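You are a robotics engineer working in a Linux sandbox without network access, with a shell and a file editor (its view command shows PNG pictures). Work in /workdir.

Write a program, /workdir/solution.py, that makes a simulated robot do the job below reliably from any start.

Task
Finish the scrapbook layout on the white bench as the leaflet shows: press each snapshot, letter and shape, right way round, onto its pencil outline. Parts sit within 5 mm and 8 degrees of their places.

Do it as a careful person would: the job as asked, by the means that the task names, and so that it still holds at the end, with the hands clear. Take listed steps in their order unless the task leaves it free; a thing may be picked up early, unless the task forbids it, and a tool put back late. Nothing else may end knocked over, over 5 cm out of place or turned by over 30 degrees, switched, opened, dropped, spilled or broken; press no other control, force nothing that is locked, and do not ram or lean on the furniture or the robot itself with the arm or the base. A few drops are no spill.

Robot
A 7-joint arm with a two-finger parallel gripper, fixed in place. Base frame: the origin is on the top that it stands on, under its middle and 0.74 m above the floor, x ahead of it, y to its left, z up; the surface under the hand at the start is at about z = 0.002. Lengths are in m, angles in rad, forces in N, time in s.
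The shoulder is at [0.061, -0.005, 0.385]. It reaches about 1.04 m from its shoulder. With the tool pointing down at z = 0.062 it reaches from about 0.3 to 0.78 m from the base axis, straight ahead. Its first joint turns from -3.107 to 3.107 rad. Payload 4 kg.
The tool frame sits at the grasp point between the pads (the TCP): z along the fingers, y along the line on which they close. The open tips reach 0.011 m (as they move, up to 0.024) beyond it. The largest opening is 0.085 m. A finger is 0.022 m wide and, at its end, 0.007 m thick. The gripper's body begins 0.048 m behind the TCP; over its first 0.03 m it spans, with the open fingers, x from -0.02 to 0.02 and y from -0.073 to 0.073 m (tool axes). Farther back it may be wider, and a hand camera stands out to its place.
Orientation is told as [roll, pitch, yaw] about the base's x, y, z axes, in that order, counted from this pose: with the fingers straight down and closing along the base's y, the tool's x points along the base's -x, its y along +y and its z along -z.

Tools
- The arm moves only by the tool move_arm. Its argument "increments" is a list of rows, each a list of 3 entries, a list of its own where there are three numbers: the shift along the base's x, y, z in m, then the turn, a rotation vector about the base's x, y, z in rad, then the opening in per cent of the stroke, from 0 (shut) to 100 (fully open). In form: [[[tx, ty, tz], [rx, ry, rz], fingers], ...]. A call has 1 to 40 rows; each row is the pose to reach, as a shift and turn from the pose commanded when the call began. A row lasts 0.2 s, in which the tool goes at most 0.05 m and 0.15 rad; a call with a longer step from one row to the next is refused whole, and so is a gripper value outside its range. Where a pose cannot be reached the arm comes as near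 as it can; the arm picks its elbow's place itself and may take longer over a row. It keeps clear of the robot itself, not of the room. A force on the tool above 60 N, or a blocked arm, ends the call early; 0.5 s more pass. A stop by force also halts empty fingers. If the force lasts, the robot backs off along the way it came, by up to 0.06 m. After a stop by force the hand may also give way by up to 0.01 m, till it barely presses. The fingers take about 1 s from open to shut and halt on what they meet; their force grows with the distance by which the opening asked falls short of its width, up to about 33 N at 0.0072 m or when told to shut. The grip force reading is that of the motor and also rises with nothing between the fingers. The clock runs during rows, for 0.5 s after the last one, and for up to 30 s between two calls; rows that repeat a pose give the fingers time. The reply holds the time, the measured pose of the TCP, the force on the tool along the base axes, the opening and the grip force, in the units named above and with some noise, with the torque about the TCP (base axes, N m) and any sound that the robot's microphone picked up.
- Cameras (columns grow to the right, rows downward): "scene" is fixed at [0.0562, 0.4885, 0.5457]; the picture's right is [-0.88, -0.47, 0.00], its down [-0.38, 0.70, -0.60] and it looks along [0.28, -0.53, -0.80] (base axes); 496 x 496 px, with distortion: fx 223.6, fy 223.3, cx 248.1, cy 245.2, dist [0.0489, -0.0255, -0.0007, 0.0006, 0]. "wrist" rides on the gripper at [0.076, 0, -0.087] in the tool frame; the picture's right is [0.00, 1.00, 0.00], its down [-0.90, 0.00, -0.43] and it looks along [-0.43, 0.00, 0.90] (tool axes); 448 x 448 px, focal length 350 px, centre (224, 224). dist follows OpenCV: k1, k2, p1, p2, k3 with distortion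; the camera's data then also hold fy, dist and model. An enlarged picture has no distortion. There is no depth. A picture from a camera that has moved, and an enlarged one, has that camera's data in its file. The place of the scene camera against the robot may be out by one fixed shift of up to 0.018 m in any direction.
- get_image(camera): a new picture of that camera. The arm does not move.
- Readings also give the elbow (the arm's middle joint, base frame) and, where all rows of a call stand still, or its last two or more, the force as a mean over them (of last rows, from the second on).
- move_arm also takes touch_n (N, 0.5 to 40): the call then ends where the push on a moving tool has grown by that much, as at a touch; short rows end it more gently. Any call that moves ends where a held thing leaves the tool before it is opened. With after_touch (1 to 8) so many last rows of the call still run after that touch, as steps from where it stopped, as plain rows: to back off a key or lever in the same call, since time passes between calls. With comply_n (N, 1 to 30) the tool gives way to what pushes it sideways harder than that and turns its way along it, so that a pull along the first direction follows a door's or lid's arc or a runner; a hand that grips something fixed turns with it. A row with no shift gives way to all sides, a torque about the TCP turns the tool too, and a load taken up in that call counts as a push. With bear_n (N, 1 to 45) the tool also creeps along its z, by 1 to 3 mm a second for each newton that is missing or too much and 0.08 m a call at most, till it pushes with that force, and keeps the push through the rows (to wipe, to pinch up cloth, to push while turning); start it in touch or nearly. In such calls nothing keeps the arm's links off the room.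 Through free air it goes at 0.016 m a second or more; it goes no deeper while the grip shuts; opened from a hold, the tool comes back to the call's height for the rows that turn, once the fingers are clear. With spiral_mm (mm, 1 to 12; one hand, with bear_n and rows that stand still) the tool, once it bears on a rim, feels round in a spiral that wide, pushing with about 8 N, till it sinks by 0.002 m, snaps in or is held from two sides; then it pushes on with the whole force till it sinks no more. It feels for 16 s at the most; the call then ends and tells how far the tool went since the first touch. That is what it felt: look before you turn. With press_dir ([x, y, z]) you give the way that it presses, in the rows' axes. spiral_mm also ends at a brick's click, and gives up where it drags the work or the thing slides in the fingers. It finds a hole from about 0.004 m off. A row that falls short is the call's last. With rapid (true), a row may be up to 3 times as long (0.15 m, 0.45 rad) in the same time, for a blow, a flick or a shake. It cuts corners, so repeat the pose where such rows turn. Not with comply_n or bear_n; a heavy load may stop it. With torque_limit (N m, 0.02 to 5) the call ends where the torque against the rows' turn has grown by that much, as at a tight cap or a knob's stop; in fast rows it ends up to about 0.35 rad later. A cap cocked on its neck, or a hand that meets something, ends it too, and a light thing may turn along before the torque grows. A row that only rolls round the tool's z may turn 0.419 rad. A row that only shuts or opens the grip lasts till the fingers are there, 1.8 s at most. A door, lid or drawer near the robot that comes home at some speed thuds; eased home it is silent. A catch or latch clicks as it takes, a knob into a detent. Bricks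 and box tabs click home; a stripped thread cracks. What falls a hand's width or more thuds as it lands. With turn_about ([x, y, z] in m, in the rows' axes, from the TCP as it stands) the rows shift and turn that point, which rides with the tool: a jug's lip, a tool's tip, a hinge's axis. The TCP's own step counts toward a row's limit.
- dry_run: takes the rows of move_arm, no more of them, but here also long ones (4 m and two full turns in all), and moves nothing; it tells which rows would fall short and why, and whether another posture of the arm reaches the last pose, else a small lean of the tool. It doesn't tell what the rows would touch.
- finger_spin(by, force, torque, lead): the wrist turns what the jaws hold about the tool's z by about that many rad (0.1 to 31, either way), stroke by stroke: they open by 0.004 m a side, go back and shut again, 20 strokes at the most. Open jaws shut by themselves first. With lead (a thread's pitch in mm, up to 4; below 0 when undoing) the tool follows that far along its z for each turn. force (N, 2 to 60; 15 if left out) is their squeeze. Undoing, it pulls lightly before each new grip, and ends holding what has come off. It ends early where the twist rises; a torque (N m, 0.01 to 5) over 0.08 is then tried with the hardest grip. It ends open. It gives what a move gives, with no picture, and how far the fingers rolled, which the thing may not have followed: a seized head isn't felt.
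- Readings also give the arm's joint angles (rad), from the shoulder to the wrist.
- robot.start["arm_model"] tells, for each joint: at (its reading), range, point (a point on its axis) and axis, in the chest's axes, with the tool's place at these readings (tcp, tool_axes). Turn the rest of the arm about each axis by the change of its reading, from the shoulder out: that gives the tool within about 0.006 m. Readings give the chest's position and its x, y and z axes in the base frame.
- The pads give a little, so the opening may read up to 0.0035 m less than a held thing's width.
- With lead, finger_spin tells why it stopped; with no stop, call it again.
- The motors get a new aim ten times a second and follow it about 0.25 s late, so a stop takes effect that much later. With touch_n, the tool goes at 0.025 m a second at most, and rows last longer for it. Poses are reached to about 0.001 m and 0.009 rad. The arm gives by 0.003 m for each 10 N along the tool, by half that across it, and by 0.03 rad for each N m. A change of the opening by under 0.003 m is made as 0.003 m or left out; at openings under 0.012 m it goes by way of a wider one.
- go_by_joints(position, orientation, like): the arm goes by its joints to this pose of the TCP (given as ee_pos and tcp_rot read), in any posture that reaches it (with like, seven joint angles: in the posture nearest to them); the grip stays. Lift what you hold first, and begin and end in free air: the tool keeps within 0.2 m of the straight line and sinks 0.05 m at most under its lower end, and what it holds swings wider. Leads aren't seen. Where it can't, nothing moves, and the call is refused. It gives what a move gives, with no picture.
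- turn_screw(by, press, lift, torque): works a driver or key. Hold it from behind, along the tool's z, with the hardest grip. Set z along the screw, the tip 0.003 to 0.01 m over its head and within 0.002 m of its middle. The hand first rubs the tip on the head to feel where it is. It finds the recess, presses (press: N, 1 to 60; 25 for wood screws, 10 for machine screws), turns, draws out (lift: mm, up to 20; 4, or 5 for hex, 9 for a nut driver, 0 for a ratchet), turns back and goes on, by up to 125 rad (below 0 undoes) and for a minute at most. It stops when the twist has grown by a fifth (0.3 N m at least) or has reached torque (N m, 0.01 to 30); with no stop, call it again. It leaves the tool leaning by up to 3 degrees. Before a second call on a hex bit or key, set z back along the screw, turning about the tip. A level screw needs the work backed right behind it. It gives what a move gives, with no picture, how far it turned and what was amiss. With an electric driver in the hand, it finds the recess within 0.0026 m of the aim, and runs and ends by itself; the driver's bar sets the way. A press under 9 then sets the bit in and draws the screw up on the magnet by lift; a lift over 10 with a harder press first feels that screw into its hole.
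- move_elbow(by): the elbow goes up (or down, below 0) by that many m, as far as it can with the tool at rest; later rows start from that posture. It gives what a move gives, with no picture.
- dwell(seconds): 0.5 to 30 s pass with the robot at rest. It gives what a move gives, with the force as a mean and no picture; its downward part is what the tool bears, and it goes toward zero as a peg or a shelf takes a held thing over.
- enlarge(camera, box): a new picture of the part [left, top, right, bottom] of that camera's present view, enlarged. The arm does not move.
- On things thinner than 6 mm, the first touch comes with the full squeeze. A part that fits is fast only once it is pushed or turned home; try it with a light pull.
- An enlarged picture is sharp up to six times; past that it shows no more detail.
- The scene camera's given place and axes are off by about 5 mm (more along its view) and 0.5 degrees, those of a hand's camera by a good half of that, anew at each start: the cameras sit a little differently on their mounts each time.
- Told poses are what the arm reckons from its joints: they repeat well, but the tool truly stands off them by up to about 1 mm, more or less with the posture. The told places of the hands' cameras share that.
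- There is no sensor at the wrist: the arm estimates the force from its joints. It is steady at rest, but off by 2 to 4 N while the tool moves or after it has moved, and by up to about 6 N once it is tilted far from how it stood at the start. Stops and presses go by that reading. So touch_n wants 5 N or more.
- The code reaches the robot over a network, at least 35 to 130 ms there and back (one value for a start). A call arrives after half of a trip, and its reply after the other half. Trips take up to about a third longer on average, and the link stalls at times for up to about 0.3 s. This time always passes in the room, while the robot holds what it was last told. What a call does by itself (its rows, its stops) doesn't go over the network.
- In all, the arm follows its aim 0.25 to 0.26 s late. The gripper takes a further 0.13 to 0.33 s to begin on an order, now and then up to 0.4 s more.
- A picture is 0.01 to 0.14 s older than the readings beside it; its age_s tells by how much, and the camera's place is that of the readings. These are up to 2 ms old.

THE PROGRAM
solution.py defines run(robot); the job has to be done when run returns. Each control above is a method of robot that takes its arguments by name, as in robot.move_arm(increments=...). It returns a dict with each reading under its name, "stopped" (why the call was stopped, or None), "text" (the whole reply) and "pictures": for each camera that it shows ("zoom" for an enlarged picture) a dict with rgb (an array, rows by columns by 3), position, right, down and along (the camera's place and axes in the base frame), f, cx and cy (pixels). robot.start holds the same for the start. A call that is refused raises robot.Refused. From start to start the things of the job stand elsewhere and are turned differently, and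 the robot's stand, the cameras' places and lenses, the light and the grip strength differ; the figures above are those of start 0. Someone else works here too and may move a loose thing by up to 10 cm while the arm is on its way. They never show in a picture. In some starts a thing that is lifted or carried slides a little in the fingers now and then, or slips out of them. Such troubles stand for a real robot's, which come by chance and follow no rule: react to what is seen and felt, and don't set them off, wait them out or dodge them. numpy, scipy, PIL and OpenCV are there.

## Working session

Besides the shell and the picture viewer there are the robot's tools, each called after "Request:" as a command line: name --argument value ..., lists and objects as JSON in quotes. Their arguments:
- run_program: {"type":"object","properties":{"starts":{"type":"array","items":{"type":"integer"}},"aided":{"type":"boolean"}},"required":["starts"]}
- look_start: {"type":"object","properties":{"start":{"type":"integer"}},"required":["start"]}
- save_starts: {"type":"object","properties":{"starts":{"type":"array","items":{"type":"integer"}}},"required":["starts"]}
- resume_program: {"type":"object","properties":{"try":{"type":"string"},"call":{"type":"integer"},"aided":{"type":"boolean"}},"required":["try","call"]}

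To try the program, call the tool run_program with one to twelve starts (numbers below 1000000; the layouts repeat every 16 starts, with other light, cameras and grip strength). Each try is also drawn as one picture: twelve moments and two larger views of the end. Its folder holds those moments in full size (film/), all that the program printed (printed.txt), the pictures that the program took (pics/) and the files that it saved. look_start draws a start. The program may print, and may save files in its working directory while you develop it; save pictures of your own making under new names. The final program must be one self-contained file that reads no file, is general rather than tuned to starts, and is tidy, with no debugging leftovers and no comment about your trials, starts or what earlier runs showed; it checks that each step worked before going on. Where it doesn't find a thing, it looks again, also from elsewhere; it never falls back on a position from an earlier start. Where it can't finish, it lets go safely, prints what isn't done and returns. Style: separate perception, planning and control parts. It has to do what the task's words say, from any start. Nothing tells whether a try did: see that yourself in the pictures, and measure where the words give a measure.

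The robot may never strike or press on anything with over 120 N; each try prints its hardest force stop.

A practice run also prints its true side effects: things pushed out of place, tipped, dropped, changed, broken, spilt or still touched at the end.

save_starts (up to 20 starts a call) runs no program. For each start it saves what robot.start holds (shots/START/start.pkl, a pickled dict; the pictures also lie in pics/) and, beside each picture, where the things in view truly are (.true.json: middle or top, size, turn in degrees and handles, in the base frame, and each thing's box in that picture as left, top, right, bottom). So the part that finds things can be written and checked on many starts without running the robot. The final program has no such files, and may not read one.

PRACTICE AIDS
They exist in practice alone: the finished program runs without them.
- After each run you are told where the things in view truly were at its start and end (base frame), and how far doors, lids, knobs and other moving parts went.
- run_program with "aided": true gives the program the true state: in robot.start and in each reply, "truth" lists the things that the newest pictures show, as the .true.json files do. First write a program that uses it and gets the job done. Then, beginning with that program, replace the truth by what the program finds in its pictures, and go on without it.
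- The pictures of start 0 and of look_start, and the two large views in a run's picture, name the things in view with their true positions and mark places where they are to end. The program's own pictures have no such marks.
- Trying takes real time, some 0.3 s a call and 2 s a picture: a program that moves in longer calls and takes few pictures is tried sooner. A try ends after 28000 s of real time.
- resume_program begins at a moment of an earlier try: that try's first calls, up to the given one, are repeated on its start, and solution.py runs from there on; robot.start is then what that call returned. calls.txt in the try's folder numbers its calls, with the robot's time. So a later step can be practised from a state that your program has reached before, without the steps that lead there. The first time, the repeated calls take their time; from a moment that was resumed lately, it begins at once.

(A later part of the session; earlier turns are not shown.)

Request:
run_program --starts '[0]' --aided true

```text
start 0: the program ran to its end; ended at 726 s after 504 calls; force stops 0; side effects: none; picture: runs/008_start0/film.png
truly, at the start (base frame, m): foam sticker c middle [0.318, 0.411, 0.014], turned -90.0 degrees; foam sticker r middle [0.396, 0.477, 0.014], turned -90.0 degrees; foam sticker o middle [0.24, 0.345, 0.014], turned -90.0 degrees; foam sticker p middle [0.318, 0.477, 0.014], turned -90.0 degrees; foam sticker f middle [0.24, 0.477, 0.014], turned -90.0 degrees; foam sticker u middle [0.396, 0.411, 0.014], turned -90.0 degrees; foam sticker n middle [0.318, 0.345, 0.014], turned -90.0 degrees; teal framed snapshot middle [0.39, -0.162, 0.014], turned -90.0 degrees; pink framed snapshot middle [0.27, -0.115, 0.014], turned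 -90.0 degrees; green framed snapshot middle [0.27, -0.21, 0.014], turned -90.0 degrees; red foam heart middle [0.237, 0.411, 0.014], turned -90.0 degrees; blue foam flower middle [0.396, 0.345, 0.015], turned -90.0 degrees; scrapbook layout leaflet middle [0.586, 0.114, 0.133], turned -89.0 degrees; pencil marked layout sheet middle [0.31, 0.12, 0.004], turned -90.0 degrees
truly, at the end (base frame, m): foam sticker c middle [0.418, 0.226, 0.008], turned -90.0 degrees; foam sticker r middle [0.417, 0.189, 0.008], turned -90.0 degrees; foam sticker o middle [0.417, 0.147, 0.008], turned -90.0 degrees; foam sticker p middle [0.417, 0.108, 0.008], turned -90.0 degrees; foam sticker f middle [0.204, 0.091, 0.008], turned -90.0 degrees; foam sticker u middle [0.205, 0.052, 0.008], turned -90.0 degrees; foam sticker n middle [0.203, 0.01, 0.008], turned -90.0 degrees; teal framed snapshot middle [0.312, 0.208, 0.007], turned -90.0 degrees; pink framed snapshot middle [0.31, 0.12, 0.007], turned -90.0 degrees; green framed snapshot middle [0.311, 0.032, 0.007], turned -90.0 degrees; red foam heart middle [0.411, 0.02, 0.007], turned -90.0 degrees; blue foam flower middle [0.204, 0.209, 0.008], turned -91.0 degrees; pencil marked layout sheet middle [0.31, 0.12, 0.004], turned -90.0 degrees; scrapbook layout leaflet middle [0.586, 0.114, 0.133], turned -89.0 degrees
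While checking the sheet: the arm fell short of its pose
While checking the sheet: the arm fell short of its pose
While laying the letter N: stopped in row 1: the held thing left the tool; the commanded pose is now the measured one
While laying the flower: stopped in row 4: the held thing left the tool; the commanded pose is now the measured one
Giving up: parts keep leaving their outlines
Not done: heart
real 770 cpu 76 calls 504
```

```bash
cd /workdir; ls runs/008_start0; grep -n -v '^  #' runs/008_start0/log.txt | cut -c1-200 | head -150
```

```text
calls.txt
film
film.png
log.txt
pics
printed.txt
solution.py
store.pkl
1:> find_sheet
10:    calibrate [0.3077 0.1182 0.0042 4.7135] -> [0.3102 0.12   0.0042 4.706 ] [ 1.3197  1.172  -4.4344  2.7844  4.0599  8.1608] 0.914041404140414
11:> survey 
13:    sight letter P [0.3185 0.4764 0.018  4.7086] like 0.99 share 1.00 dguess [ 0.  -1.7  3.9  0.1] err [ 0.5 -0.6  0.  -0.2] tilt 0
14:    sight letter O [0.2403 0.3454 0.0182 4.7096] like 0.99 share 1.00 dguess [1.7 0.1 4.  0.2] err [ 0.3  0.4  0.2 -0.2] tilt 0
15:    sight letter R [0.3962 0.476  0.0187 4.7099] like 0.99 share 1.00 dguess [-1.  -0.8  4.5  0.2] err [ 0.2 -1.   0.7 -0.1] tilt 0
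16:    sight letter C [0.3183 0.4107 0.0189 4.7075] like 0.99 share 1.00 dguess [ 0.5 -1.   4.8  0.1] err [ 0.3 -0.3  0.9 -0.3] tilt 0
17:    sight letter N [0.3179 0.345  0.018  4.7095] like 0.99 share 1.00 dguess [0.9 0.2 3.9 0.2] err [-0.1 -0.   0.  -0.2] tilt 0
18:    sight letter U [0.3957 0.4103 0.0195 4.7086] like 0.99 share 1.00 dguess [-1.5  0.3  5.4  0.1] err [-0.3 -0.7  1.5 -0.2] tilt 0
19:    sight letter F [0.2407 0.4769 0.0174 4.705 ] like 0.98 share 1.00 dguess [ 1.9 -1.   3.2 -0.1] err [ 0.7 -0.1 -0.6 -0.4] tilt 0
20:    sight flower [0.3956 0.3447 0.0191 4.7081] like 0.89 share 0.98 dguess [-1.4 -0.3  4.9  0.1] err [-0.4 -0.3  0.1 -0.2] tilt 0
21:    sight heart [0.2378 0.4111 0.0185 4.7069] like 0.96 share 1.00 dguess [0.  0.5 4.3 0.1] err [ 0.8  0.1  0.5 -0.3] tilt 0
23:    sight green snapshot [ 0.2705 -0.2109  0.0177  4.7075] like 0.90 share 1.00 dguess [-0.4 -0.9  3.5  0.1] err [ 0.5 -0.9  0.7 -0.3] tilt 0
24:    sight pink snapshot [ 0.2709 -0.1162  0.0171  4.7082] like 0.87 share 1.00 dguess [-0.  -1.1  2.9  0.1] err [ 0.9 -1.2  0.1 -0.2] tilt 0
25:    sight teal snapshot [ 0.3902 -0.1637  0.0186  4.7082] like 0.85 share 1.00 dguess [-0.8 -1.2  4.4  0.1] err [ 0.2 -1.7  1.6 -0.2] tilt 0
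26:> lay green snapshot
27:> approach green snapshot 
29:    sight green snapshot [ 0.2704 -0.2105  0.0176  4.7081] like 0.88 share 0.99 dguess [-0.1  0.4 -0.1  0. ] err [ 0.4 -0.5  0.6 -0.2] tilt 0
30:> grasp green snapshot grip 0 twist -7.85 lean 0.0
34:> carry green snapshot grip 0 twist -7.85 lean 0.0 
37:    sight green snapshot [0.3083 0.0324 0.0378 4.7053] like 0.85 share 1.00 dguess [-1.3  0.5 -0.4 -0. ] err [ 0.3  0.4 -0.2 -0.4] tilt 0
43:    sight green snapshot [0.3105 0.0314 0.0108 4.7056] like 0.91 share 1.00 dguess [ 0.8 -0.5  0.6 -0. ] err [ 0.5 -0.6  0.8 -0.4] tilt 0
44:> press green snapshot
56:    sight green snapshot [0.3104 0.0314 0.011  4.7052] like 0.91 share 0.99 dguess [-0.  -0.1  0.2 -0. ] err [ 0.4 -0.6  1.  -0.4] tilt 0
57:> lay pink snapshot
58:> approach pink snapshot 
60:    sight pink snapshot [ 0.2704 -0.1155  0.0175  4.7083] like 0.84 share 1.00 dguess [-0.6  0.7  0.4  0. ] err [ 0.4 -0.5  0.5 -0.2] tilt 0
61:> grasp pink snapshot grip 0 twist -7.85 lean -0.1
65:> carry pink snapshot grip 0 twist -7.85 lean -0.1 
68:    sight pink snapshot [0.3096 0.12   0.0382 4.6975] like 0.82 share 1.00 dguess [-0.6  0.1  0.1 -0.5] err [0.6 0.  0.2 0.1] tilt 0
74:    sight pink snapshot [0.3101 0.1193 0.0106 4.7056] like 0.85 share 0.98 dguess [-0.2 -0.6  0.5 -0. ] err [ 0.1 -0.7  0.6 -0.4] tilt 0
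75:> press pink snapshot
87:    sight pink snapshot [0.3101 0.1195 0.0108 4.7061] like 0.85 share 1.00 dguess [0.  0.2 0.2 0. ] err [ 0.1 -0.5  0.8 -0.4] tilt 0
88:> lay teal snapshot
89:> approach teal snapshot 
91:    sight teal snapshot [ 0.3908 -0.1626  0.0177  4.7079] like 0.85 share 1.00 dguess [ 0.6  1.1 -0.9 -0. ] err [ 0.8 -0.6  0.7 -0.3] tilt 0
92:> grasp teal snapshot grip 0 twist -7.85 lean 0.0
96:> carry teal snapshot grip 0 twist -7.85 lean 0.0 
99:    sight teal snapshot [0.3098 0.2075 0.0377 4.6948] like 0.84 share 1.00 dguess [-1.  -0.5 -0.5 -0.6] err [-0.2 -0.5 -0.3 -0. ] tilt 0
105:    sight teal snapshot [0.3118 0.2078 0.0108 4.7098] like 0.83 share 1.00 dguess [ 1.  -0.2  0.7  0.2] err [-0.2 -0.2  0.8 -0.1] tilt 0
106:> press teal snapshot
118:    sight teal snapshot [0.3124 0.2077 0.0114 4.7108] like 0.83 share 0.97 dguess [ 0.6 -0.   0.5  0.1] err [ 0.4 -0.3  1.4 -0.1] tilt 0
119:> review 
121:    sight green snapshot [0.311  0.0321 0.014  4.6997] like 0.90 share 0.63 dguess [ 1.   0.7  4.  -0.3] err [ 1.   0.1  4.  -0.7] tilt 0
123:    sight green snapshot [0.3105 0.0318 0.0115 4.706 ] like 0.91 share 0.99 dguess [0.1 0.5 0.5 0. ] err [ 0.5 -0.2  1.5 -0.4] tilt 0
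124:    sight pink snapshot [0.3113 0.1192 0.0142 4.7079] like 0.82 share 0.69 dguess [ 0.6 -0.2  4.2  0.2] err [ 1.3 -0.8  4.2 -0.3] tilt 0
125:    sight teal snapshot [0.3136 0.2057 0.0145 4.7087] like 0.76 share 0.83 dguess [ 2.3 -1.7  4.5  0.2] err [ 1.6 -2.3  4.5 -0.2] tilt 0
126:> lay letter P
127:> approach letter P 
130:    sight letter P [0.3179 0.4777 0.0182 4.7056] like 0.98 share 0.97 dguess [-0.6  1.2  0.2 -0.2] err [-0.1  0.7  0.2 -0.4] tilt 0
133:    sight letter P [0.3181 0.4774 0.0182 4.7063] like 0.98 share 0.99 dguess [ 0.2 -0.3 -0.1  0. ] err [ 0.1  0.4  0.2 -0.4] tilt 0
137:    sight letter P [0.3177 0.4768 0.0186 4.7051] like 0.98 share 1.00 dguess [-0.4 -0.6  0.4 -0.1] err [-0.3 -0.2  0.6 -0.4] tilt 0
138:> grasp letter P grip 90 twist -9.42 lean 0.0
142:> carry letter P grip 90 twist -9.42 lean 0.0 
145:    sight letter P [0.4159 0.1091 0.037  4.697 ] like 0.80 share 0.48 dguess [-0.9  1.2 -2.1 -0.5] err [-0.1  1.1 -1.   0.1] tilt 1
151:    sight letter P [0.4169 0.1075 0.011  4.7009] like 0.98 share 1.00 dguess [ 0.  -0.4 -0.1 -0.3] err [-0.1 -0.5  0.  -0.7] tilt 0
152:> press letter P
164:    sight letter P [0.417  0.1076 0.0112 4.6988] like 0.98 share 1.00 dguess [ 0.1  0.1  0.2 -0.1] err [-0.  -0.4  0.2 -0.8] tilt 0
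165:> lay letter O
166:> approach letter O 
169:    sight letter O [0.2398 0.3457 0.0183 4.7024] like 0.98 share 1.00 dguess [-0.5  0.3  0.1 -0.4] err [-0.2  0.7  0.3 -0.6] tilt 0
170:> grasp letter O grip 90 twist -6.28 lean 0.0
174:> carry letter O grip 90 twist -6.28 lean 0.0 
177:    sight letter O [0.4174 0.1433 0.0322 4.6914] like 0.77 share 0.47 dguess [ 0.3 -4.3 -7.  -0.8] err [ 0.4 -4.7 -6.8 -1.2] tilt 0
183:    sight letter O [0.4172 0.1481 0.0117 4.7085] like 0.98 share 0.98 dguess [0.1 0.6 0.5 0.1] err [ 0.2  0.1  0.7 -0.2] tilt 0
184:> press letter O
198:    sight letter O [0.4177 0.1479 0.0111 4.7119] like 0.98 share 0.99 dguess [ 0.5 -0.2 -0.5  0.2] err [ 0.7 -0.1  0.1 -0. ] tilt 0
199:> lay letter R
200:> approach letter R 
202:    sight letter R [0.3963 0.4777 0.0186 4.7114] like 0.98 share 0.93 dguess [ 0.1  1.8 -0.   0.1] err [ 0.3  0.7  0.6 -0.1] tilt 0
203:> grasp letter R grip 90 twist -6.28 lean 0.0
208:> carry letter R grip 90 twist -6.28 lean 0.0 
211:    sight letter R [0.4157 0.1891 0.0388 4.7293] like 0.71 share 0.45 dguess [-1.7  1.5 -0.4  1.3] err [-0.3  0.1 -0.2  1. ] tilt 1
217:    sight letter R [0.4179 0.1897 0.0113 4.7125] like 0.98 share 0.97 dguess [0.6 2.1 0.2 0.4] err [ 0.9 -0.3  0.3  0. ] tilt 0
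218:> press letter R
230:    sight letter R [0.418  0.1895 0.0111 4.7096] like 0.98 share 0.95 dguess [ 0.1 -0.2 -0.2 -0.2] err [ 1.  -0.5  0.1 -0.2] tilt 0
231:> lay letter C
232:> approach letter C 
234:    sight letter C [0.318  0.4119 0.0187 4.7032] like 0.98 share 0.97 dguess [-0.3  1.3 -0.3 -0.2] err [-0.   0.9  0.7 -0.5] tilt 0
235:> grasp letter C grip 90 twist -6.28 lean 0.0
239:> carry letter C grip 90 twist -6.28 lean 0.0 
242:    sight letter C [0.4175 0.221  0.0302 4.6808] like 0.80 share 0.52 dguess [-0.1 -6.6 -8.9 -1.4] err [ 0.5 -5.  -8.8 -1.8] tilt 0
248:    sight letter C [0.4181 0.2276 0.0117 4.6951] like 0.98 share 0.94 dguess [ 0.5  0.   0.5 -0.6] err [ 0.1  0.6  0.7 -1. ] tilt 0
249:> press letter C
263:    sight letter C [0.4183 0.2273 0.012  4.6961] like 0.98 share 0.96 dguess [ 0.2 -0.3  0.3  0.1] err [ 0.3  0.3  1.  -0.9] tilt 0
264:> review 
266:    sight green snapshot [0.3107 0.0343 0.0147 4.7095] like 0.88 share 0.60 dguess [0.6 1.6 4.1 0.2] err [-0.3  2.3  4.7 -0.2] tilt 0
268:While checking the sheet: the arm fell short of its pose
269:> let_go
271:> review 
273:    sight green snapshot [0.3109 0.0341 0.0143 4.705 ] like 0.87 share 0.74 dguess [ 0.4  0.9  3.9 -0.1] err [-0.1  2.1  4.3 -0.4] tilt 0
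274:    sight pink snapshot [0.3111 0.121  0.015  4.7054] like 0.81 share 0.65 dguess [ 0.1 -0.2  4.6 -0. ] err [ 1.1  1.   5.  -0.4] tilt 0
276:While checking the sheet: the arm fell short of its pose
277:> let_go
279:> review 
281:    sight green snapshot [0.3111 0.0339 0.0148 4.7045] like 0.86 share 0.71 dguess [ 0.4  1.1  4.  -0.1] err [ 0.1  1.9  4.8 -0.5] tilt 0
282:    sight pink snapshot [0.3112 0.1212 0.0149 4.7067] like 0.82 share 0.69 dguess [-0.   0.4  4.2  0. ] err [ 1.2  1.2  4.9 -0.3] tilt 0
283:    sight teal snapshot [0.3135 0.2079 0.0154 4.7106] like 0.76 share 0.86 dguess [ 1.7 -1.   4.6  0.3] err [ 1.5 -1.1  5.4 -0.1] tilt 0
284:    sight letter P [0.4172 0.1079 0.0119 4.7   ] like 0.96 share 1.00 dguess [-0.6 -0.9  0.1 -0.3] err [ 0.2 -0.1  0.9 -0.7] tilt 0
285:    sight letter O [0.4173 0.1473 0.0112 4.7041] like 0.96 share 1.00 dguess [-0.8 -1.1 -0.5 -0.1] err [ 0.3 -0.7  0.2 -0.5] tilt 0
286:    sight letter R [0.4178 0.189  0.0119 4.712 ] like 0.95 share 0.92 dguess [-0.6  0.5  0.1  0.4] err [ 0.8 -1.   0.9 -0. ] tilt 0
287:    sight letter C [0.418  0.2258 0.0125 4.7083] like 0.96 share 1.00 dguess [-0.6 -2.6  0.8  0.1] err [ 0.  -1.2  1.5 -0.2] tilt 0
288:> lay letter N
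289:> approach letter N 
291:    sight letter N [0.3182 0.3448 0.0181 4.7117] like 0.98 share 0.95 dguess [ 0.4 -0.2  0.1  0.1] err [ 0.2 -0.2  0.1 -0. ] tilt 0
292:> grasp letter N grip 90 twist -6.28 lean 0.7
296:> carry letter N grip 90 twist -6.28 lean 0.7 
299:> survey 
301:    sight letter N [0.3147 0.3459 0.0178 4.7801] like 0.99 share 1.00 dguess [-0.9 -0.2  3.7  3.9] err [ 0.7  0.9 -0.2 -0.1] tilt 0
302:While laying the letter N: stopped in row 1: the held thing left the tool; the commanded pose is now the measured one
303:> let_go
305:> lay letter N
306:> approach letter N 
309:    sight letter N [0.3144 0.3458 0.0185 4.7819] like 0.97 share 0.96 dguess [-0.3 -0.1  0.6  0.1] err [ 0.4  0.8  0.5 -0. ] tilt 0
310:> grasp letter N grip 90 twist -9.42 lean 0.6
314:> carry letter N grip 90 twist -9.42 lean 0.6 
317:    sight letter N [0.2003 0.0115 0.0391 4.7043] like 0.79 share 0.62 dguess [-2.5 -0.9 -0.1 -0.1] err [-1.7  0.5  0.1 -0.5] tilt 0
323:    sight letter N [0.2029 0.0114 0.0109 4.705 ] like 0.97 share 0.93 dguess [ 0.1 -1.  -0.3 -0.1] err [-0.1  0.4 -0.1 -0.4] tilt 0
324:> press letter N
338:    sight letter N [0.2032 0.011  0.0111 4.7059] like 0.98 share 0.90 dguess [ 0.3 -0.4  0.2  0. ] err [ 0.2 -0.   0.1 -0.4] tilt 0
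339:> lay letter U
340:> approach letter U 
342:    sight letter U [0.3958 0.4115 0.0192 4.7087] like 0.97 share 0.99 dguess [ 0.1  1.3 -0.3  0. ] err [-0.2  0.5  1.2 -0.2] tilt 0
343:> grasp letter U grip 90 twist -9.42 lean 0.5
347:> carry letter U grip 90 twist -9.42 lean 0.5 
350:    sight letter U [0.2004 0.0521 0.0394 4.702 ] like 0.80 share 0.67 dguess [-2.7 -0.3  0.2 -0.2] err [-1.6  0.1  0.4 -0.6] tilt 0
351:    sight letter P [0.204  0.0502 0.0383 7.8193] like 0.44 share 0.30 dguess [  3.7  -1.8  -1.1 178.6] err [-213.   -57.8   27.3  178. ] tilt 0
352:    sight letter O [0.2026 0.0525 0.0284 4.4988] like 0.67 share 0.38 dguess [  2.3   0.4 -11.  -11.6] err [-214.4  -95.5   17.4  -12.2] tilt 0
353:    sight letter R [0.2005 0.0525 0.0386 4.695 ] like 0.51 share 0.28 dguess [ 0.1  0.5 -0.8 -0.4] err [-216.5 -136.5   27.6   -1. ] tilt 0
354:    sight letter C [0.2028 0.053  0.0276 4.5779] like 0.62 share 0.31 dguess [  2.5   0.9 -11.8  -7.1] err [-215.2 -174.    16.6   -7.7] tilt 0
355:    sight letter N [0.2006 0.0522 0.0376 4.699 ] like 0.57 share 0.34 dguess [ 0.2  0.2 -1.8 -0.2] err [-2.4 41.2 26.6 -0.8] tilt 0
356:    sight letter F [0.2018 0.0573 0.0408 5.3756] like 0.33 share 0.12 dguess [ 1.5  5.3  1.4 38.6] err [ -38.2 -419.7   22.8   38. ] tilt 0
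362:    sight letter U [0.2052 0.0523 0.0114 4.7021] like 0.98 share 0.99 dguess [ 2.1 -0.1  0.3 -0.2] err [ 0.2  0.3  0.4 -0.6] tilt 0
363:> press letter U
375:    sight letter U [0.205  0.0521 0.0115 4.7013] like 0.98 share 0.99 dguess [-0.1 -0.1  0.  -0. ] err [ 0.   0.1  0.5 -0.6] tilt 0
376:> lay letter F
377:> approach letter F 
379:    sight letter F [0.2395 0.4775 0.018  4.7081] like 0.98 share 0.98 dguess [-1.2  0.6  0.6  0.2] err [-0.5  0.5  0.  -0.2] tilt 0
380:> grasp letter F grip 90 twist -9.42 lean 0.4
384:> carry letter F grip 90 twist -9.42 lean 0.4 
387:    sight letter F [0.2012 0.0919 0.04   4.7052] like 0.78 share 0.58 dguess [-2.1 -0.3  0.8 -0. ] err [-1.8 -0.1  1.  -0.4] tilt 0
393:    sight letter F [0.2034 0.0914 0.0109 4.6976] like 0.98 share 0.98 dguess [ 0.  -0.9 -0.3 -0.5] err [ 0.4  0.4 -0.1 -0.8] tilt 0
394:> press letter F
408:    sight letter F [0.2036 0.0914 0.0104 4.6966] like 0.98 share 1.00 dguess [ 0.2  0.  -0.5 -0.1] err [ 0.6  0.4 -0.6 -0.9] tilt 0
409:> review 
411:    sight green snapshot [0.3111 0.0315 0.0146 4.7038] like 0.88 share 0.64 dguess [ 0.6  0.1  3.9 -0.2] err [ 0.1 -0.5  4.6 -0.5] tilt 0
413:    sight green snapshot [0.3107 0.0316 0.0112 4.707 ] like 0.92 share 1.00 dguess [ 0.1 -0.3 -0.3  0.1] err [-0.3 -0.4  1.2 -0.3] tilt 0
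414:    sight pink snapshot [0.3113 0.1181 0.015  4.7054] like 0.80 share 0.80 dguess [ 0.3 -1.3  4.4 -0.1] err [ 1.3 -1.9  5.  -0.4] tilt 0
415:    sight teal snapshot [0.3135 0.205  0.0151 4.7109] like 0.73 share 0.78 dguess [ 2.1 -2.4  4.5  0.2] err [ 1.5 -3.   5.1 -0.1] tilt 0
417:    sight teal snapshot [0.3124 0.208  0.0117 4.7117] like 0.83 share 1.00 dguess [0.  0.3 0.4 0.1] err [ 0.4  0.   1.7 -0. ] tilt 0
```

View /workdir/runs/008_start0/film.png

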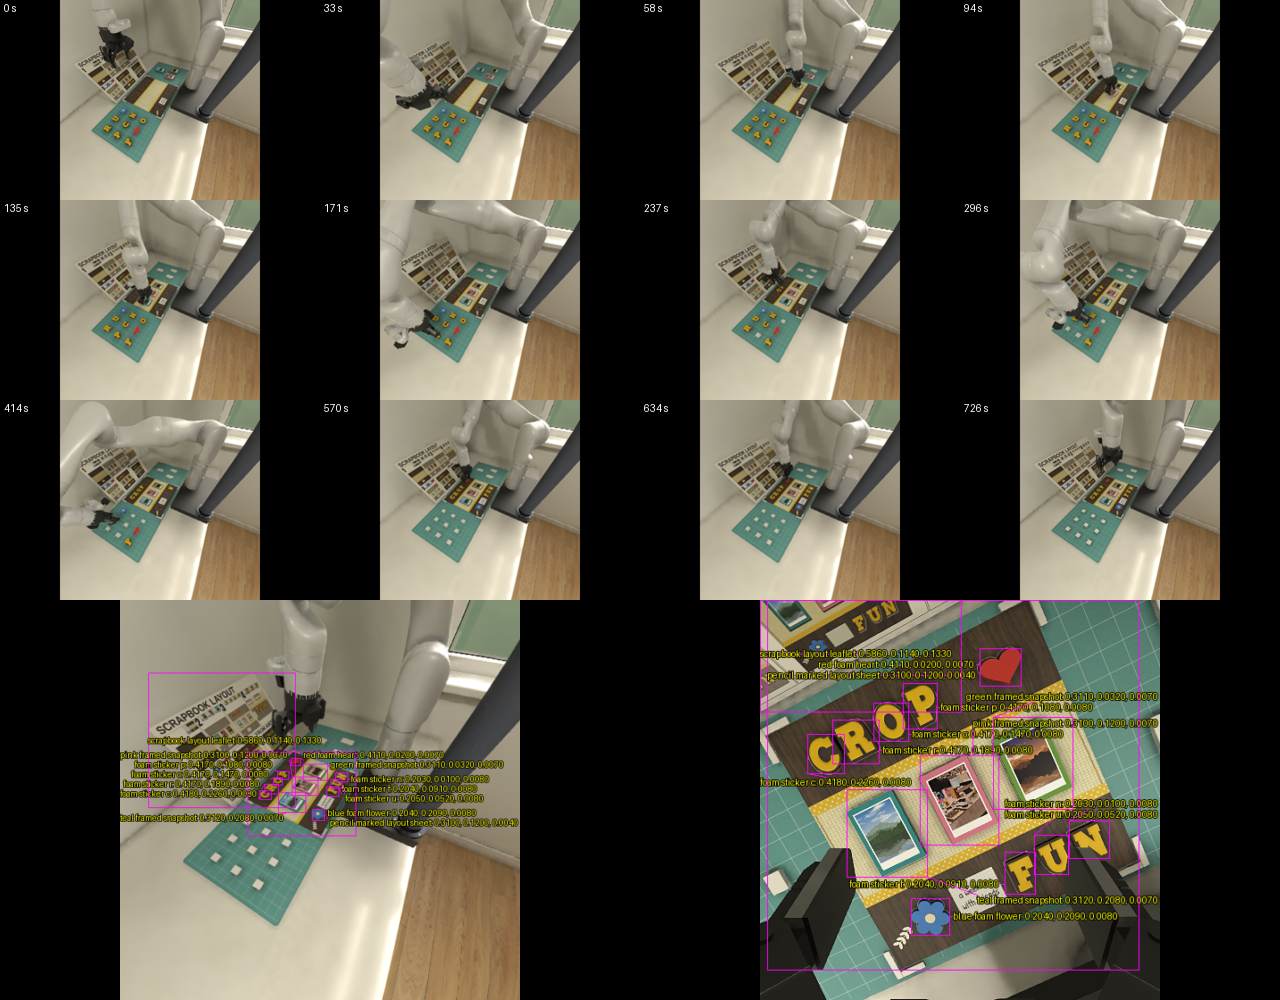

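```bash
cd /workdir && sed -n '2,9p;12p;22p;28,56p;120,150p;265,298p' runs/008_start0/log.txt | grep -v sight | cut -c1-330
```

```text
  #2 t4.2 n13 [0.3317, 0.1054, 0.2303] [-0.003, 0.298, -1.201] F [1.0, 0.8, 1.6] w 0.0853 0.0 q [-0.18, 0.33, -0.3, 2.22, -0.3, 0.71, 2.07] el [0.19, -0.03, 0.78]  
  #4 t9.6 n13 [0.3877, 0.1435, 0.1769] [-0.002, 0.302, -2.608] F [1.1, -1.1, 1.1] w 0.0853 0.1 q [0.31, 0.41, -0.07, 2.41, -0.83, 0.03, 0.99] el [0.22, 0.05, 0.77]  
  #5 t12.6 n12 [0.298, 0.1258, 0.1326] [0.0, 0.3, 2.482] F [1.2, 0.5, -0.4] w 0.0853 0.0 q [0.8, 0.56, -0.04, 2.51, -1.72, -0.32, 0.24] el [0.22, 0.16, 0.74]  
  #7 t16.3 n14 [0.3077, 0.1178, 0.0937] [0.0, 0.103, 1.084] F [3.0, 0.4, 1.2] w 0.0853 0.1 q [0.4, 0.68, -0.13, 2.34, -2.54, -0.25, -0.02] el [0.31, 0.1, 0.71]  
  #9 t18.0 n4 [0.3482, 0.0742, 0.0527] [0.004, 0.002, 1.084] F [2.0, 1.2, 1.2] w 0.0092 1.8 q [0.26, 0.8, 0.01, 2.35, -2.38, 0.02, 0.07] el [0.36, 0.07, 0.68]  
  #10 t19.2 n3 [0.3477, 0.0738, 0.0525] [0.004, 0.002, 1.084] F [2.4, 1.3, 1.4] w 0.0 27.0 q [0.26, 0.8, 0.02, 2.35, -2.38, 0.02, 0.07] el [0.35, 0.07, 0.68]  ['mean force: [2.45, 1.36, 1.42]']
  #11 t21.9 n14T [0.3476, 0.0737, 0.0283] [0.004, 0.002, 1.084] F [1.3, 0.1, 1.9] w 0.0 23.0 q [0.33, 0.89, 0.1, 2.35, -2.38, 0.12, 0.06] el [0.37, 0.1, 0.65] stopped in row 10: the force on the tool changed by as much as was asked; the commanded pose now lies on the r 
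  #12 t23.4 n4 [0.3477, 0.0737, 0.0523] [-0.009, 0.0, 1.084] F [2.0, 1.5, 0.6] w 0.0 26.8 q [0.3, 0.81, 0.06, 2.37, -2.36, 0.05, 0.05] el [0.35, 0.08, 0.68]  
  #13 t27.5 n15 [0.3131, 0.3994, 0.235] [0.004, 0.299, 2.484] F [1.5, 1.2, -1.2] w 0.0853 0.1 q [0.79, 0.73, -0.66, 1.61, -2.39, -1.2, 0.75] el [0.26, 0.19, 0.7]  
  #24 t40.1 n18 [0.3099, -0.1619, 0.2352] [-0.002, 0.3, 2.285] F [1.5, 0.8, -0.4] w 0.0853 0.0 q [-0.87, 0.15, -0.46, 2.48, -2.49, -0.31, 2.11] el [0.1, -0.05, 0.8]  
  #29 t46.1 n10 [0.2711, -0.2107, 0.0879] [0.0, -0.001, 3.138] F [2.6, 1.8, 1.3] w 0.068 0.1 q [-1.08, 0.74, -0.4, 2.34, -1.92, -0.29, 2.71] el [0.19, -0.25, 0.7]  
> grasp green snapshot grip 0 twist -7.85 lean 0.0
  #32 t48.5 n4 [0.2709, -0.2102, 0.0479] [-0.004, -0.004, 3.137] F [1.5, 1.4, 2.9] w 0.068 0.1 q [-0.94, 0.84, -0.21, 2.34, -1.42, -0.16, 2.21] el [0.24, -0.26, 0.67]  
  #33 t50.3 n6T [0.2713, -0.2107, 0.0333] [-0.003, -0.004, 3.138] F [3.4, -0.3, 1.5] w 0.068 0.0 q [-1.01, 0.9, -0.29, 2.34, -1.27, -0.24, 2.08] el [0.23, -0.28, 0.65]  
  #34 t52.2 n3 [0.2707, -0.21, 0.0327] [0.002, 0.002, 3.138] F [1.5, 1.9, 1.3] w 0.0559 18.5 q [-1.03, 0.91, -0.32, 2.34, -1.24, -0.27, 2.05] el [0.23, -0.29, 0.64]  ['mean force: [1.76, 1.56, 1.12]']
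> carry green snapshot grip 0 twist -7.85 lean 0.0 
  #35 t53.6 n4 [0.2701, -0.2106, 0.0534] [-0.004, -0.002, 3.136] F [2.5, 0.6, -1.0] w 0.0559 18.6 q [-0.92, 0.82, -0.18, 2.35, -1.49, -0.13, 2.28] el [0.24, -0.25, 0.67]  
  #36 t56.6 n12 [0.3091, 0.0326, 0.0535] [0.0, 0.0, 3.137] F [2.2, 0.6, 0.9] w 0.0559 18.6 q [-0.39, 1.0, -0.71, 2.48, -1.26, -0.61, 1.14] el [0.38, -0.14, 0.62]  
  #38 t58.4 n3 [0.3104, 0.0317, 0.0344] [0.0, 0.0, 3.137] F [2.3, 1.3, 1.2] w 0.0559 18.5 q [-0.38, 1.07, -0.69, 2.47, -1.18, -0.65, 1.09] el [0.4, -0.14, 0.59]  
  #39 t60.1 n5T [0.311, 0.0318, 0.0262] [0.0, 0.0, 3.137] F [3.1, 1.3, 2.0] w 0.0559 18.4 q [-0.38, 1.1, -0.68, 2.47, -1.14, -0.67, 1.06] el [0.41, -0.14, 0.58] stopped in row 5: the force on the tool changed by as much as was asked; the commanded pose now lies on the ro 
  #40 t61.8 n3 [0.3109, 0.0319, 0.0262] [0.0, 0.0, 3.137] F [2.9, 1.5, 1.6] w 0.068 0.0 q [-0.38, 1.1, -0.68, 2.47, -1.14, -0.67, 1.06] el [0.41, -0.14, 0.58]  ['mean force: [2.94, 1.42, 1.57]']
  #41 t63.0 n3 [0.3108, 0.0318, 0.041] [0.0, 0.001, 3.137] F [0.8, 1.1, -0.6] w 0.0683 0.0 q [-0.37, 1.04, -0.69, 2.48, -1.2, -0.62, 1.1] el [0.39, -0.14, 0.6]  
  #42 t64.5 n4 [0.3112, 0.0313, 0.0812] [0.0, 0.001, 3.137] F [3.4, -0.3, 0.4] w 0.0683 0.1 q [-0.38, 0.86, -0.69, 2.48, -1.44, -0.51, 1.29] el [0.35, -0.12, 0.66]  
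> press green snapshot
  #44 t66.5 n2 [0.3104, 0.0313, 0.0592] [-0.002, -0.006, 3.135] F [1.5, 0.5, 1.2] w 0.0 24.6 q [-0.36, 0.95, -0.67, 2.48, -1.3, -0.55, 1.18] el [0.38, -0.13, 0.63]  
  #45 t67.8 n3 [0.31, 0.0316, 0.0433] [-0.005, 0.002, 3.135] F [2.2, 0.4, 1.6] w 0.0 26.6 q [-0.38, 1.03, -0.69, 2.48, -1.2, -0.62, 1.1] el [0.39, -0.14, 0.6]  
  #46 t69.2 n3 [0.3101, 0.0316, 0.0434] [-0.005, 0.002, 3.137] F [2.2, 0.4, 1.6] w 0.0 26.1 q [-0.38, 1.03, -0.69, 2.48, -1.2, -0.62, 1.1] el [0.39, -0.14, 0.6]  ['mean force: [2.22, 0.39, 1.59]']
  #47 t70.4 n3 [0.3099, 0.0317, 0.0433] [0.003, 0.007, 3.137] F [1.7, 1.1, 1.5] w 0.0 26.0 q [-0.37, 1.03, -0.69, 2.48, -1.19, -0.63, 1.08] el [0.39, -0.14, 0.6]  ['mean force: [1.64, 1.19, 1.45]']
  #48 t72.3 n5T [0.3102, 0.0317, 0.0341] [0.003, 0.007, 3.137] F [2.5, 0.7, 1.4] w 0.0 26.5 q [-0.37, 1.07, -0.68, 2.48, -1.15, -0.65, 1.05] el [0.4, -0.14, 0.59] stopped in row 5: the force on the tool changed by as much as was asked; the commanded pose now lies on the ro 
  #49 t73.4 n2 [0.3102, 0.0317, 0.0341] [0.003, 0.005, 3.137] F [2.6, 0.7, 3.8] w 0.0 22.5 q [-0.37, 1.07, -0.68, 2.48, -1.15, -0.65, 1.05] el [0.4, -0.14, 0.59]  
  #50 t74.8 n4 [0.3103, 0.0315, 0.034] [-0.004, 0.002, 3.136] F [3.0, 0.8, 7.0] w 0.0 22.8 q [-0.38, 1.06, -0.68, 2.48, -1.15, -0.64, 1.07] el [0.4, -0.14, 0.59]  ['mean force: [2.93, 0.77, 6.97]']
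  #51 t76.1 n2 [0.3102, 0.0315, 0.034] [-0.004, 0.002, 3.136] F [2.9, 0.8, 10.0] w 0.0 22.6 q [-0.37, 1.06, -0.68, 2.48, -1.15, -0.64, 1.07] el [0.4, -0.14, 0.59]  
  #52 t77.5 n4 [0.3102, 0.0315, 0.034] [-0.004, 0.002, 3.136] F [2.9, 0.7, 10.0] w 0.0 22.8 q [-0.37, 1.06, -0.68, 2.48, -1.15, -0.64, 1.07] el [0.4, -0.14, 0.59]  ['mean force: [2.83, 0.76, 10.01]']
  #53 t78.8 n3 [0.3107, 0.0319, 0.0456] [0.003, 0.005, 3.134] F [1.8, 3.1, -1.4] w 0.0 26.7 q [-0.36, 1.01, -0.67, 2.48, -1.2, -0.61, 1.09] el [0.39, -0.13, 0.61]  
  #54 t80.3 n4 [0.3102, 0.0317, 0.0875] [0.003, 0.002, 3.136] F [1.1, 1.6, -0.4] w 0.068 0.1 q [-0.36, 0.83, -0.68, 2.48, -1.48, -0.49, 1.33] el [0.35, -0.12, 0.67]  
  #110 t157.2 n6 [0.312, 0.1194, 0.2335] [0.0, 0.3, 3.085] F [0.9, -1.4, -0.2] w 0.0853 0.0 q [-0.36, 0.33, -1.22, 2.49, -2.06, -0.62, 1.33] el [0.18, -0.06, 0.78]  
  #112 t162.5 n12 [0.3045, 0.0484, 0.1024] [0.002, 0.297, 1.881] F [1.3, 0.8, -0.7] w 0.0853 0.2 q [0.1, 0.8, -0.62, 2.48, -1.65, -0.72, -0.2] el [0.36, 0.02, 0.68]  
> lay letter P
> approach letter P 
  #114 t167.6 n14 [0.3119, 0.2814, 0.0952] [0.002, 0.138, -2.873] F [1.4, 1.0, 0.1] w 0.0524 0.0 q [0.35, 0.9, -0.82, 2.19, -1.68, -0.7, 1.14] el [0.37, 0.1, 0.65]  
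  #115 t170.8 n13 [0.3183, 0.4821, 0.0896] [-0.002, 0.002, -1.578] F [0.6, -0.2, 1.3] w 0.0524 0.0 q [0.56, 1.25, -1.08, 1.46, -1.99, -1.14, 2.86] el [0.4, 0.2, 0.52]  
  #117 dry 13 would fall short: row 13 (row 13: joint 7 at its end (1 is at the shoulder); short by 0.025 m and 0.017 rad; another posture of the arm reaches the last pose)
  #118 t172.5 n2 [0.318, 0.4752, 0.0905] [-0.003, 0.101, -1.578] F [1.7, 1.2, 0.4] w 0.0524 0.1 q [0.49, 1.22, -1.08, 1.59, -1.92, -1.01, 2.79] el [0.41, 0.18, 0.53]  
  #120 dry 13 would fall short: row 12, 13 (row 12: joint 7 at its end (1 is at the shoulder); short by 0.021 m and 0.0 rad; another posture of the arm reaches the last pose)
  #121 t176.8 n15 [0.3182, 0.4788, 0.0906] [0.002, 0.053, 3.081] F [1.5, 0.7, 0.2] w 0.0524 0.1 q [0.67, 1.11, -0.83, 1.5, -2.14, -0.98, 1.26] el [0.36, 0.23, 0.58]  
  #122 t180.5 n15 [0.3182, 0.4822, 0.0903] [0.0, -0.003, 1.566] F [2.6, 1.5, 0.3] w 0.0524 0.0 q [0.78, 1.02, -0.55, 1.47, -2.49, -0.83, 0.01] el [0.32, 0.24, 0.61]  
> grasp letter P grip 90 twist -9.42 lean 0.0
  #125 t182.2 n3 [0.3172, 0.482, 0.0502] [0.0, -0.003, 1.568] F [2.0, 0.4, 0.8] w 0.0524 0.1 q [0.79, 1.09, -0.52, 1.48, -2.45, -0.76, -0.02] el [0.33, 0.26, 0.58]  
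  #126 t183.8 n5T [0.3184, 0.4818, 0.0356] [0.0, -0.003, 1.568] F [1.8, 0.5, 0.2] w 0.0524 0.1 q [0.79, 1.12, -0.51, 1.47, -2.44, -0.74, -0.03] el [0.33, 0.26, 0.57]  
  #127 t185.6 n3 [0.3183, 0.4819, 0.036] [0.0, -0.003, 1.568] F [0.6, 1.0, 0.8] w 0.0367 4.1 q [0.79, 1.11, -0.51, 1.47, -2.44, -0.74, -0.03] el [0.33, 0.26, 0.57]  ['mean force: [1.05, 0.64, 0.59]']
> carry letter P grip 90 twist -9.42 lean 0.0 
  #128 t187.1 n4 [0.318, 0.4816, 0.0554] [0.0, -0.003, 1.566] F [2.2, 0.7, -0.2] w 0.0367 3.9 q [0.78, 1.08, -0.53, 1.48, -2.45, -0.78, -0.02] el [0.33, 0.26, 0.59]  
  #129 t191.1 n17 [0.4169, 0.1134, 0.056] [0.003, 0.005, 1.559] F [1.6, 0.2, 0.3] w 0.0367 4.0 q [0.04, 0.87, -0.39, 2.09, -2.19, -0.37, 0.35] el [0.38, 0.0, 0.66]  
  #131 t192.7 n3 [0.4168, 0.1128, 0.037] [-0.002, 0.003, 1.567] F [1.5, 1.6, 0.2] w 0.0367 3.6 q [0.08, 0.91, -0.31, 2.1, -2.13, -0.3, 0.3] el [0.39, 0.02, 0.65]  
  #132 t194.5 n5T [0.4171, 0.1131, 0.0281] [-0.002, 0.003, 1.567] F [1.0, -0.7, 1.1] w 0.0367 3.5 q [0.1, 0.92, -0.29, 2.09, -2.11, -0.27, 0.28] el [0.39, 0.03, 0.64] stopped in row 5: the force on the tool changed by as much as was asked; the commanded pose now lies on the ro 
  #133 t195.7 n3 [0.4171, 0.1131, 0.0282] [-0.002, 0.003, 1.567] F [1.1, -0.6, 1.2] w 0.0524 0.1 q [0.1, 0.92, -0.28, 2.09, -2.11, -0.27, 0.28] el [0.39, 0.03, 0.64]  ['mean force: [1.04, -0.65, 1.16]']
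  #134 t196.9 n3 [0.4166, 0.1128, 0.0436] [-0.004, 0.003, 1.567] F [2.2, 0.3, -1.0] w 0.0524 0.1 q [0.06, 0.89, -0.34, 2.1, -2.14, -0.32, 0.31] el [0.39, 0.02, 0.65]  
  #135 t198.2 n3 [0.4169, 0.1125, 0.0831] [0.005, -0.002, 1.567] F [0.2, 0.4, -0.3] w 0.0524 0.1 q [-0.04, 0.82, -0.49, 2.09, -2.24, -0.45, 0.41] el [0.37, -0.02, 0.67]  
  #236 t332.9 n8 [0.3098, 0.1212, 0.2334] [0.002, 0.303, -1.595] F [1.1, 0.5, -0.2] w 0.0848 0.1 q [-0.78, 1.19, -1.87, 2.37, -2.02, -1.2, 3.06] el [0.32, -0.28, 0.55]  
  #238 t337.0 n6 [0.3085, 0.0369, 0.13] [-0.001, 0.298, -1.604] F [0.5, 0.4, 1.9] w 0.0848 0.2 q [-0.76, 2.04, -2.26, 2.48, -1.78, -2.05, 3.06] el [0.32, -0.27, 0.2]  ['out of reach, approached as far as the arm can: row 5 (row 5: joint 6, 7 at its end (1 is at the shoulder); short by 0.035 m and 0.0 rad)']
While checking the sheet: the arm fell short of its pose
> let_go
  #239 t338.2 n3 [0.3085, 0.0369, 0.1301] [-0.002, 0.297, -1.604] F [0.4, 0.4, 1.9] w 0.0848 0.1 q [-0.76, 2.03, -2.25, 2.48, -1.78, -2.05, 3.06] el [0.32, -0.27, 0.2]  ['mean force: [0.49, 0.48, 1.85]']
> review 
  #240 t339.9 n5 [0.3101, 0.1223, 0.2348] [0.005, 0.3, -1.595] F [1.1, 0.1, 1.0] w 0.0848 0.0 q [-0.56, 1.54, -2.21, 2.37, -1.96, -1.7, 2.8] el [0.41, -0.24, 0.4]  
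  #242 t344.6 n5 [0.3114, 0.1052, 0.1215] [0.002, 0.3, -1.433] F [0.5, 0.0, 1.5] w 0.0848 0.1 q [-0.52, 2.06, -2.22, 2.44, -1.68, -2.05, 3.05] el [0.38, -0.2, 0.19]  ['out of reach, approached as far as the arm can: row 4 (row 4: joint 6, 7 at its end (1 is at the shoulder); short by 0.019 m and 0.035 rad)']
While checking the sheet: the arm fell short of its pose
> let_go
  #243 t345.8 n3 [0.3115, 0.1052, 0.1216] [0.002, 0.299, -1.433] F [0.6, 0.0, 1.5] w 0.0848 0.0 q [-0.52, 2.06, -2.22, 2.44, -1.68, -2.05, 3.05] el [0.38, -0.2, 0.19]  ['mean force: [0.55, -0.01, 1.45]']
> review 
  #244 t347.5 n5 [0.3108, 0.1219, 0.2353] [-0.002, 0.3, -1.398] F [0.8, 0.1, 1.2] w 0.0848 0.2 q [-0.52, 1.62, -2.25, 2.31, -1.99, -1.79, 3.0] el [0.42, -0.22, 0.37]  
> lay letter N
> approach letter N 
  #246 t353.5 n8 [0.3176, 0.3023, 0.0786] [-0.005, 0.695, -1.572] F [-0.4, 0.7, 3.7] w 0.0521 0.0 q [-0.47, 1.97, -1.55, 2.36, -1.08, -1.17, 2.84] el [0.4, -0.18, 0.23]  
> grasp letter N grip 90 twist -6.28 lean 0.7
  #249 t355.6 n4 [0.3185, 0.3377, 0.0514] [0.005, 0.7, -1.565] F [1.0, 0.2, 1.7] w 0.0521 0.0 q [-0.37, 1.89, -1.38, 2.3, -0.92, -1.0, 2.69] el [0.43, -0.15, 0.26]  
  #250 t357.2 n5T [0.3187, 0.3379, 0.037] [0.005, 0.7, -1.565] F [1.9, 1.4, 3.2] w 0.0521 0.1 q [-0.35, 1.8, -1.25, 2.28, -0.83, -0.86, 2.58] el [0.44, -0.15, 0.29]  
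  #251 t359.0 n3 [0.3189, 0.338, 0.0375] [0.004, 0.7, -1.565] F [1.0, 2.0, 2.0] w 0.0365 8.4 q [-0.35, 1.8, -1.25, 2.28, -0.83, -0.86, 2.58] el [0.44, -0.15, 0.3]  ['mean force: [1.39, 2.14, 2.91]']
> carry letter N grip 90 twist -6.28 lean 0.7 
  #252 t359.7 n4 [0.3189, 0.3379, 0.0424] [-0.003, 0.696, -1.571] F [1.0, 1.8, 1.2] w 0.0365 0.6 q [-0.34, 1.78, -1.25, 2.28, -0.85, -0.86, 2.57] el [0.45, -0.15, 0.3] stopped in row 1: the held thing left the tool; the commanded pose is now the measured one 
  #253 t361.0 n3 [0.3189, 0.3375, 0.0574] [-0.004, 0.698, -1.571] F [1.6, 0.8, 2.0] w 0.0359 0.0 q [-0.34, 1.74, -1.27, 2.3, -0.88, -0.85, 2.55] el [0.45, -0.15, 0.32]  
```

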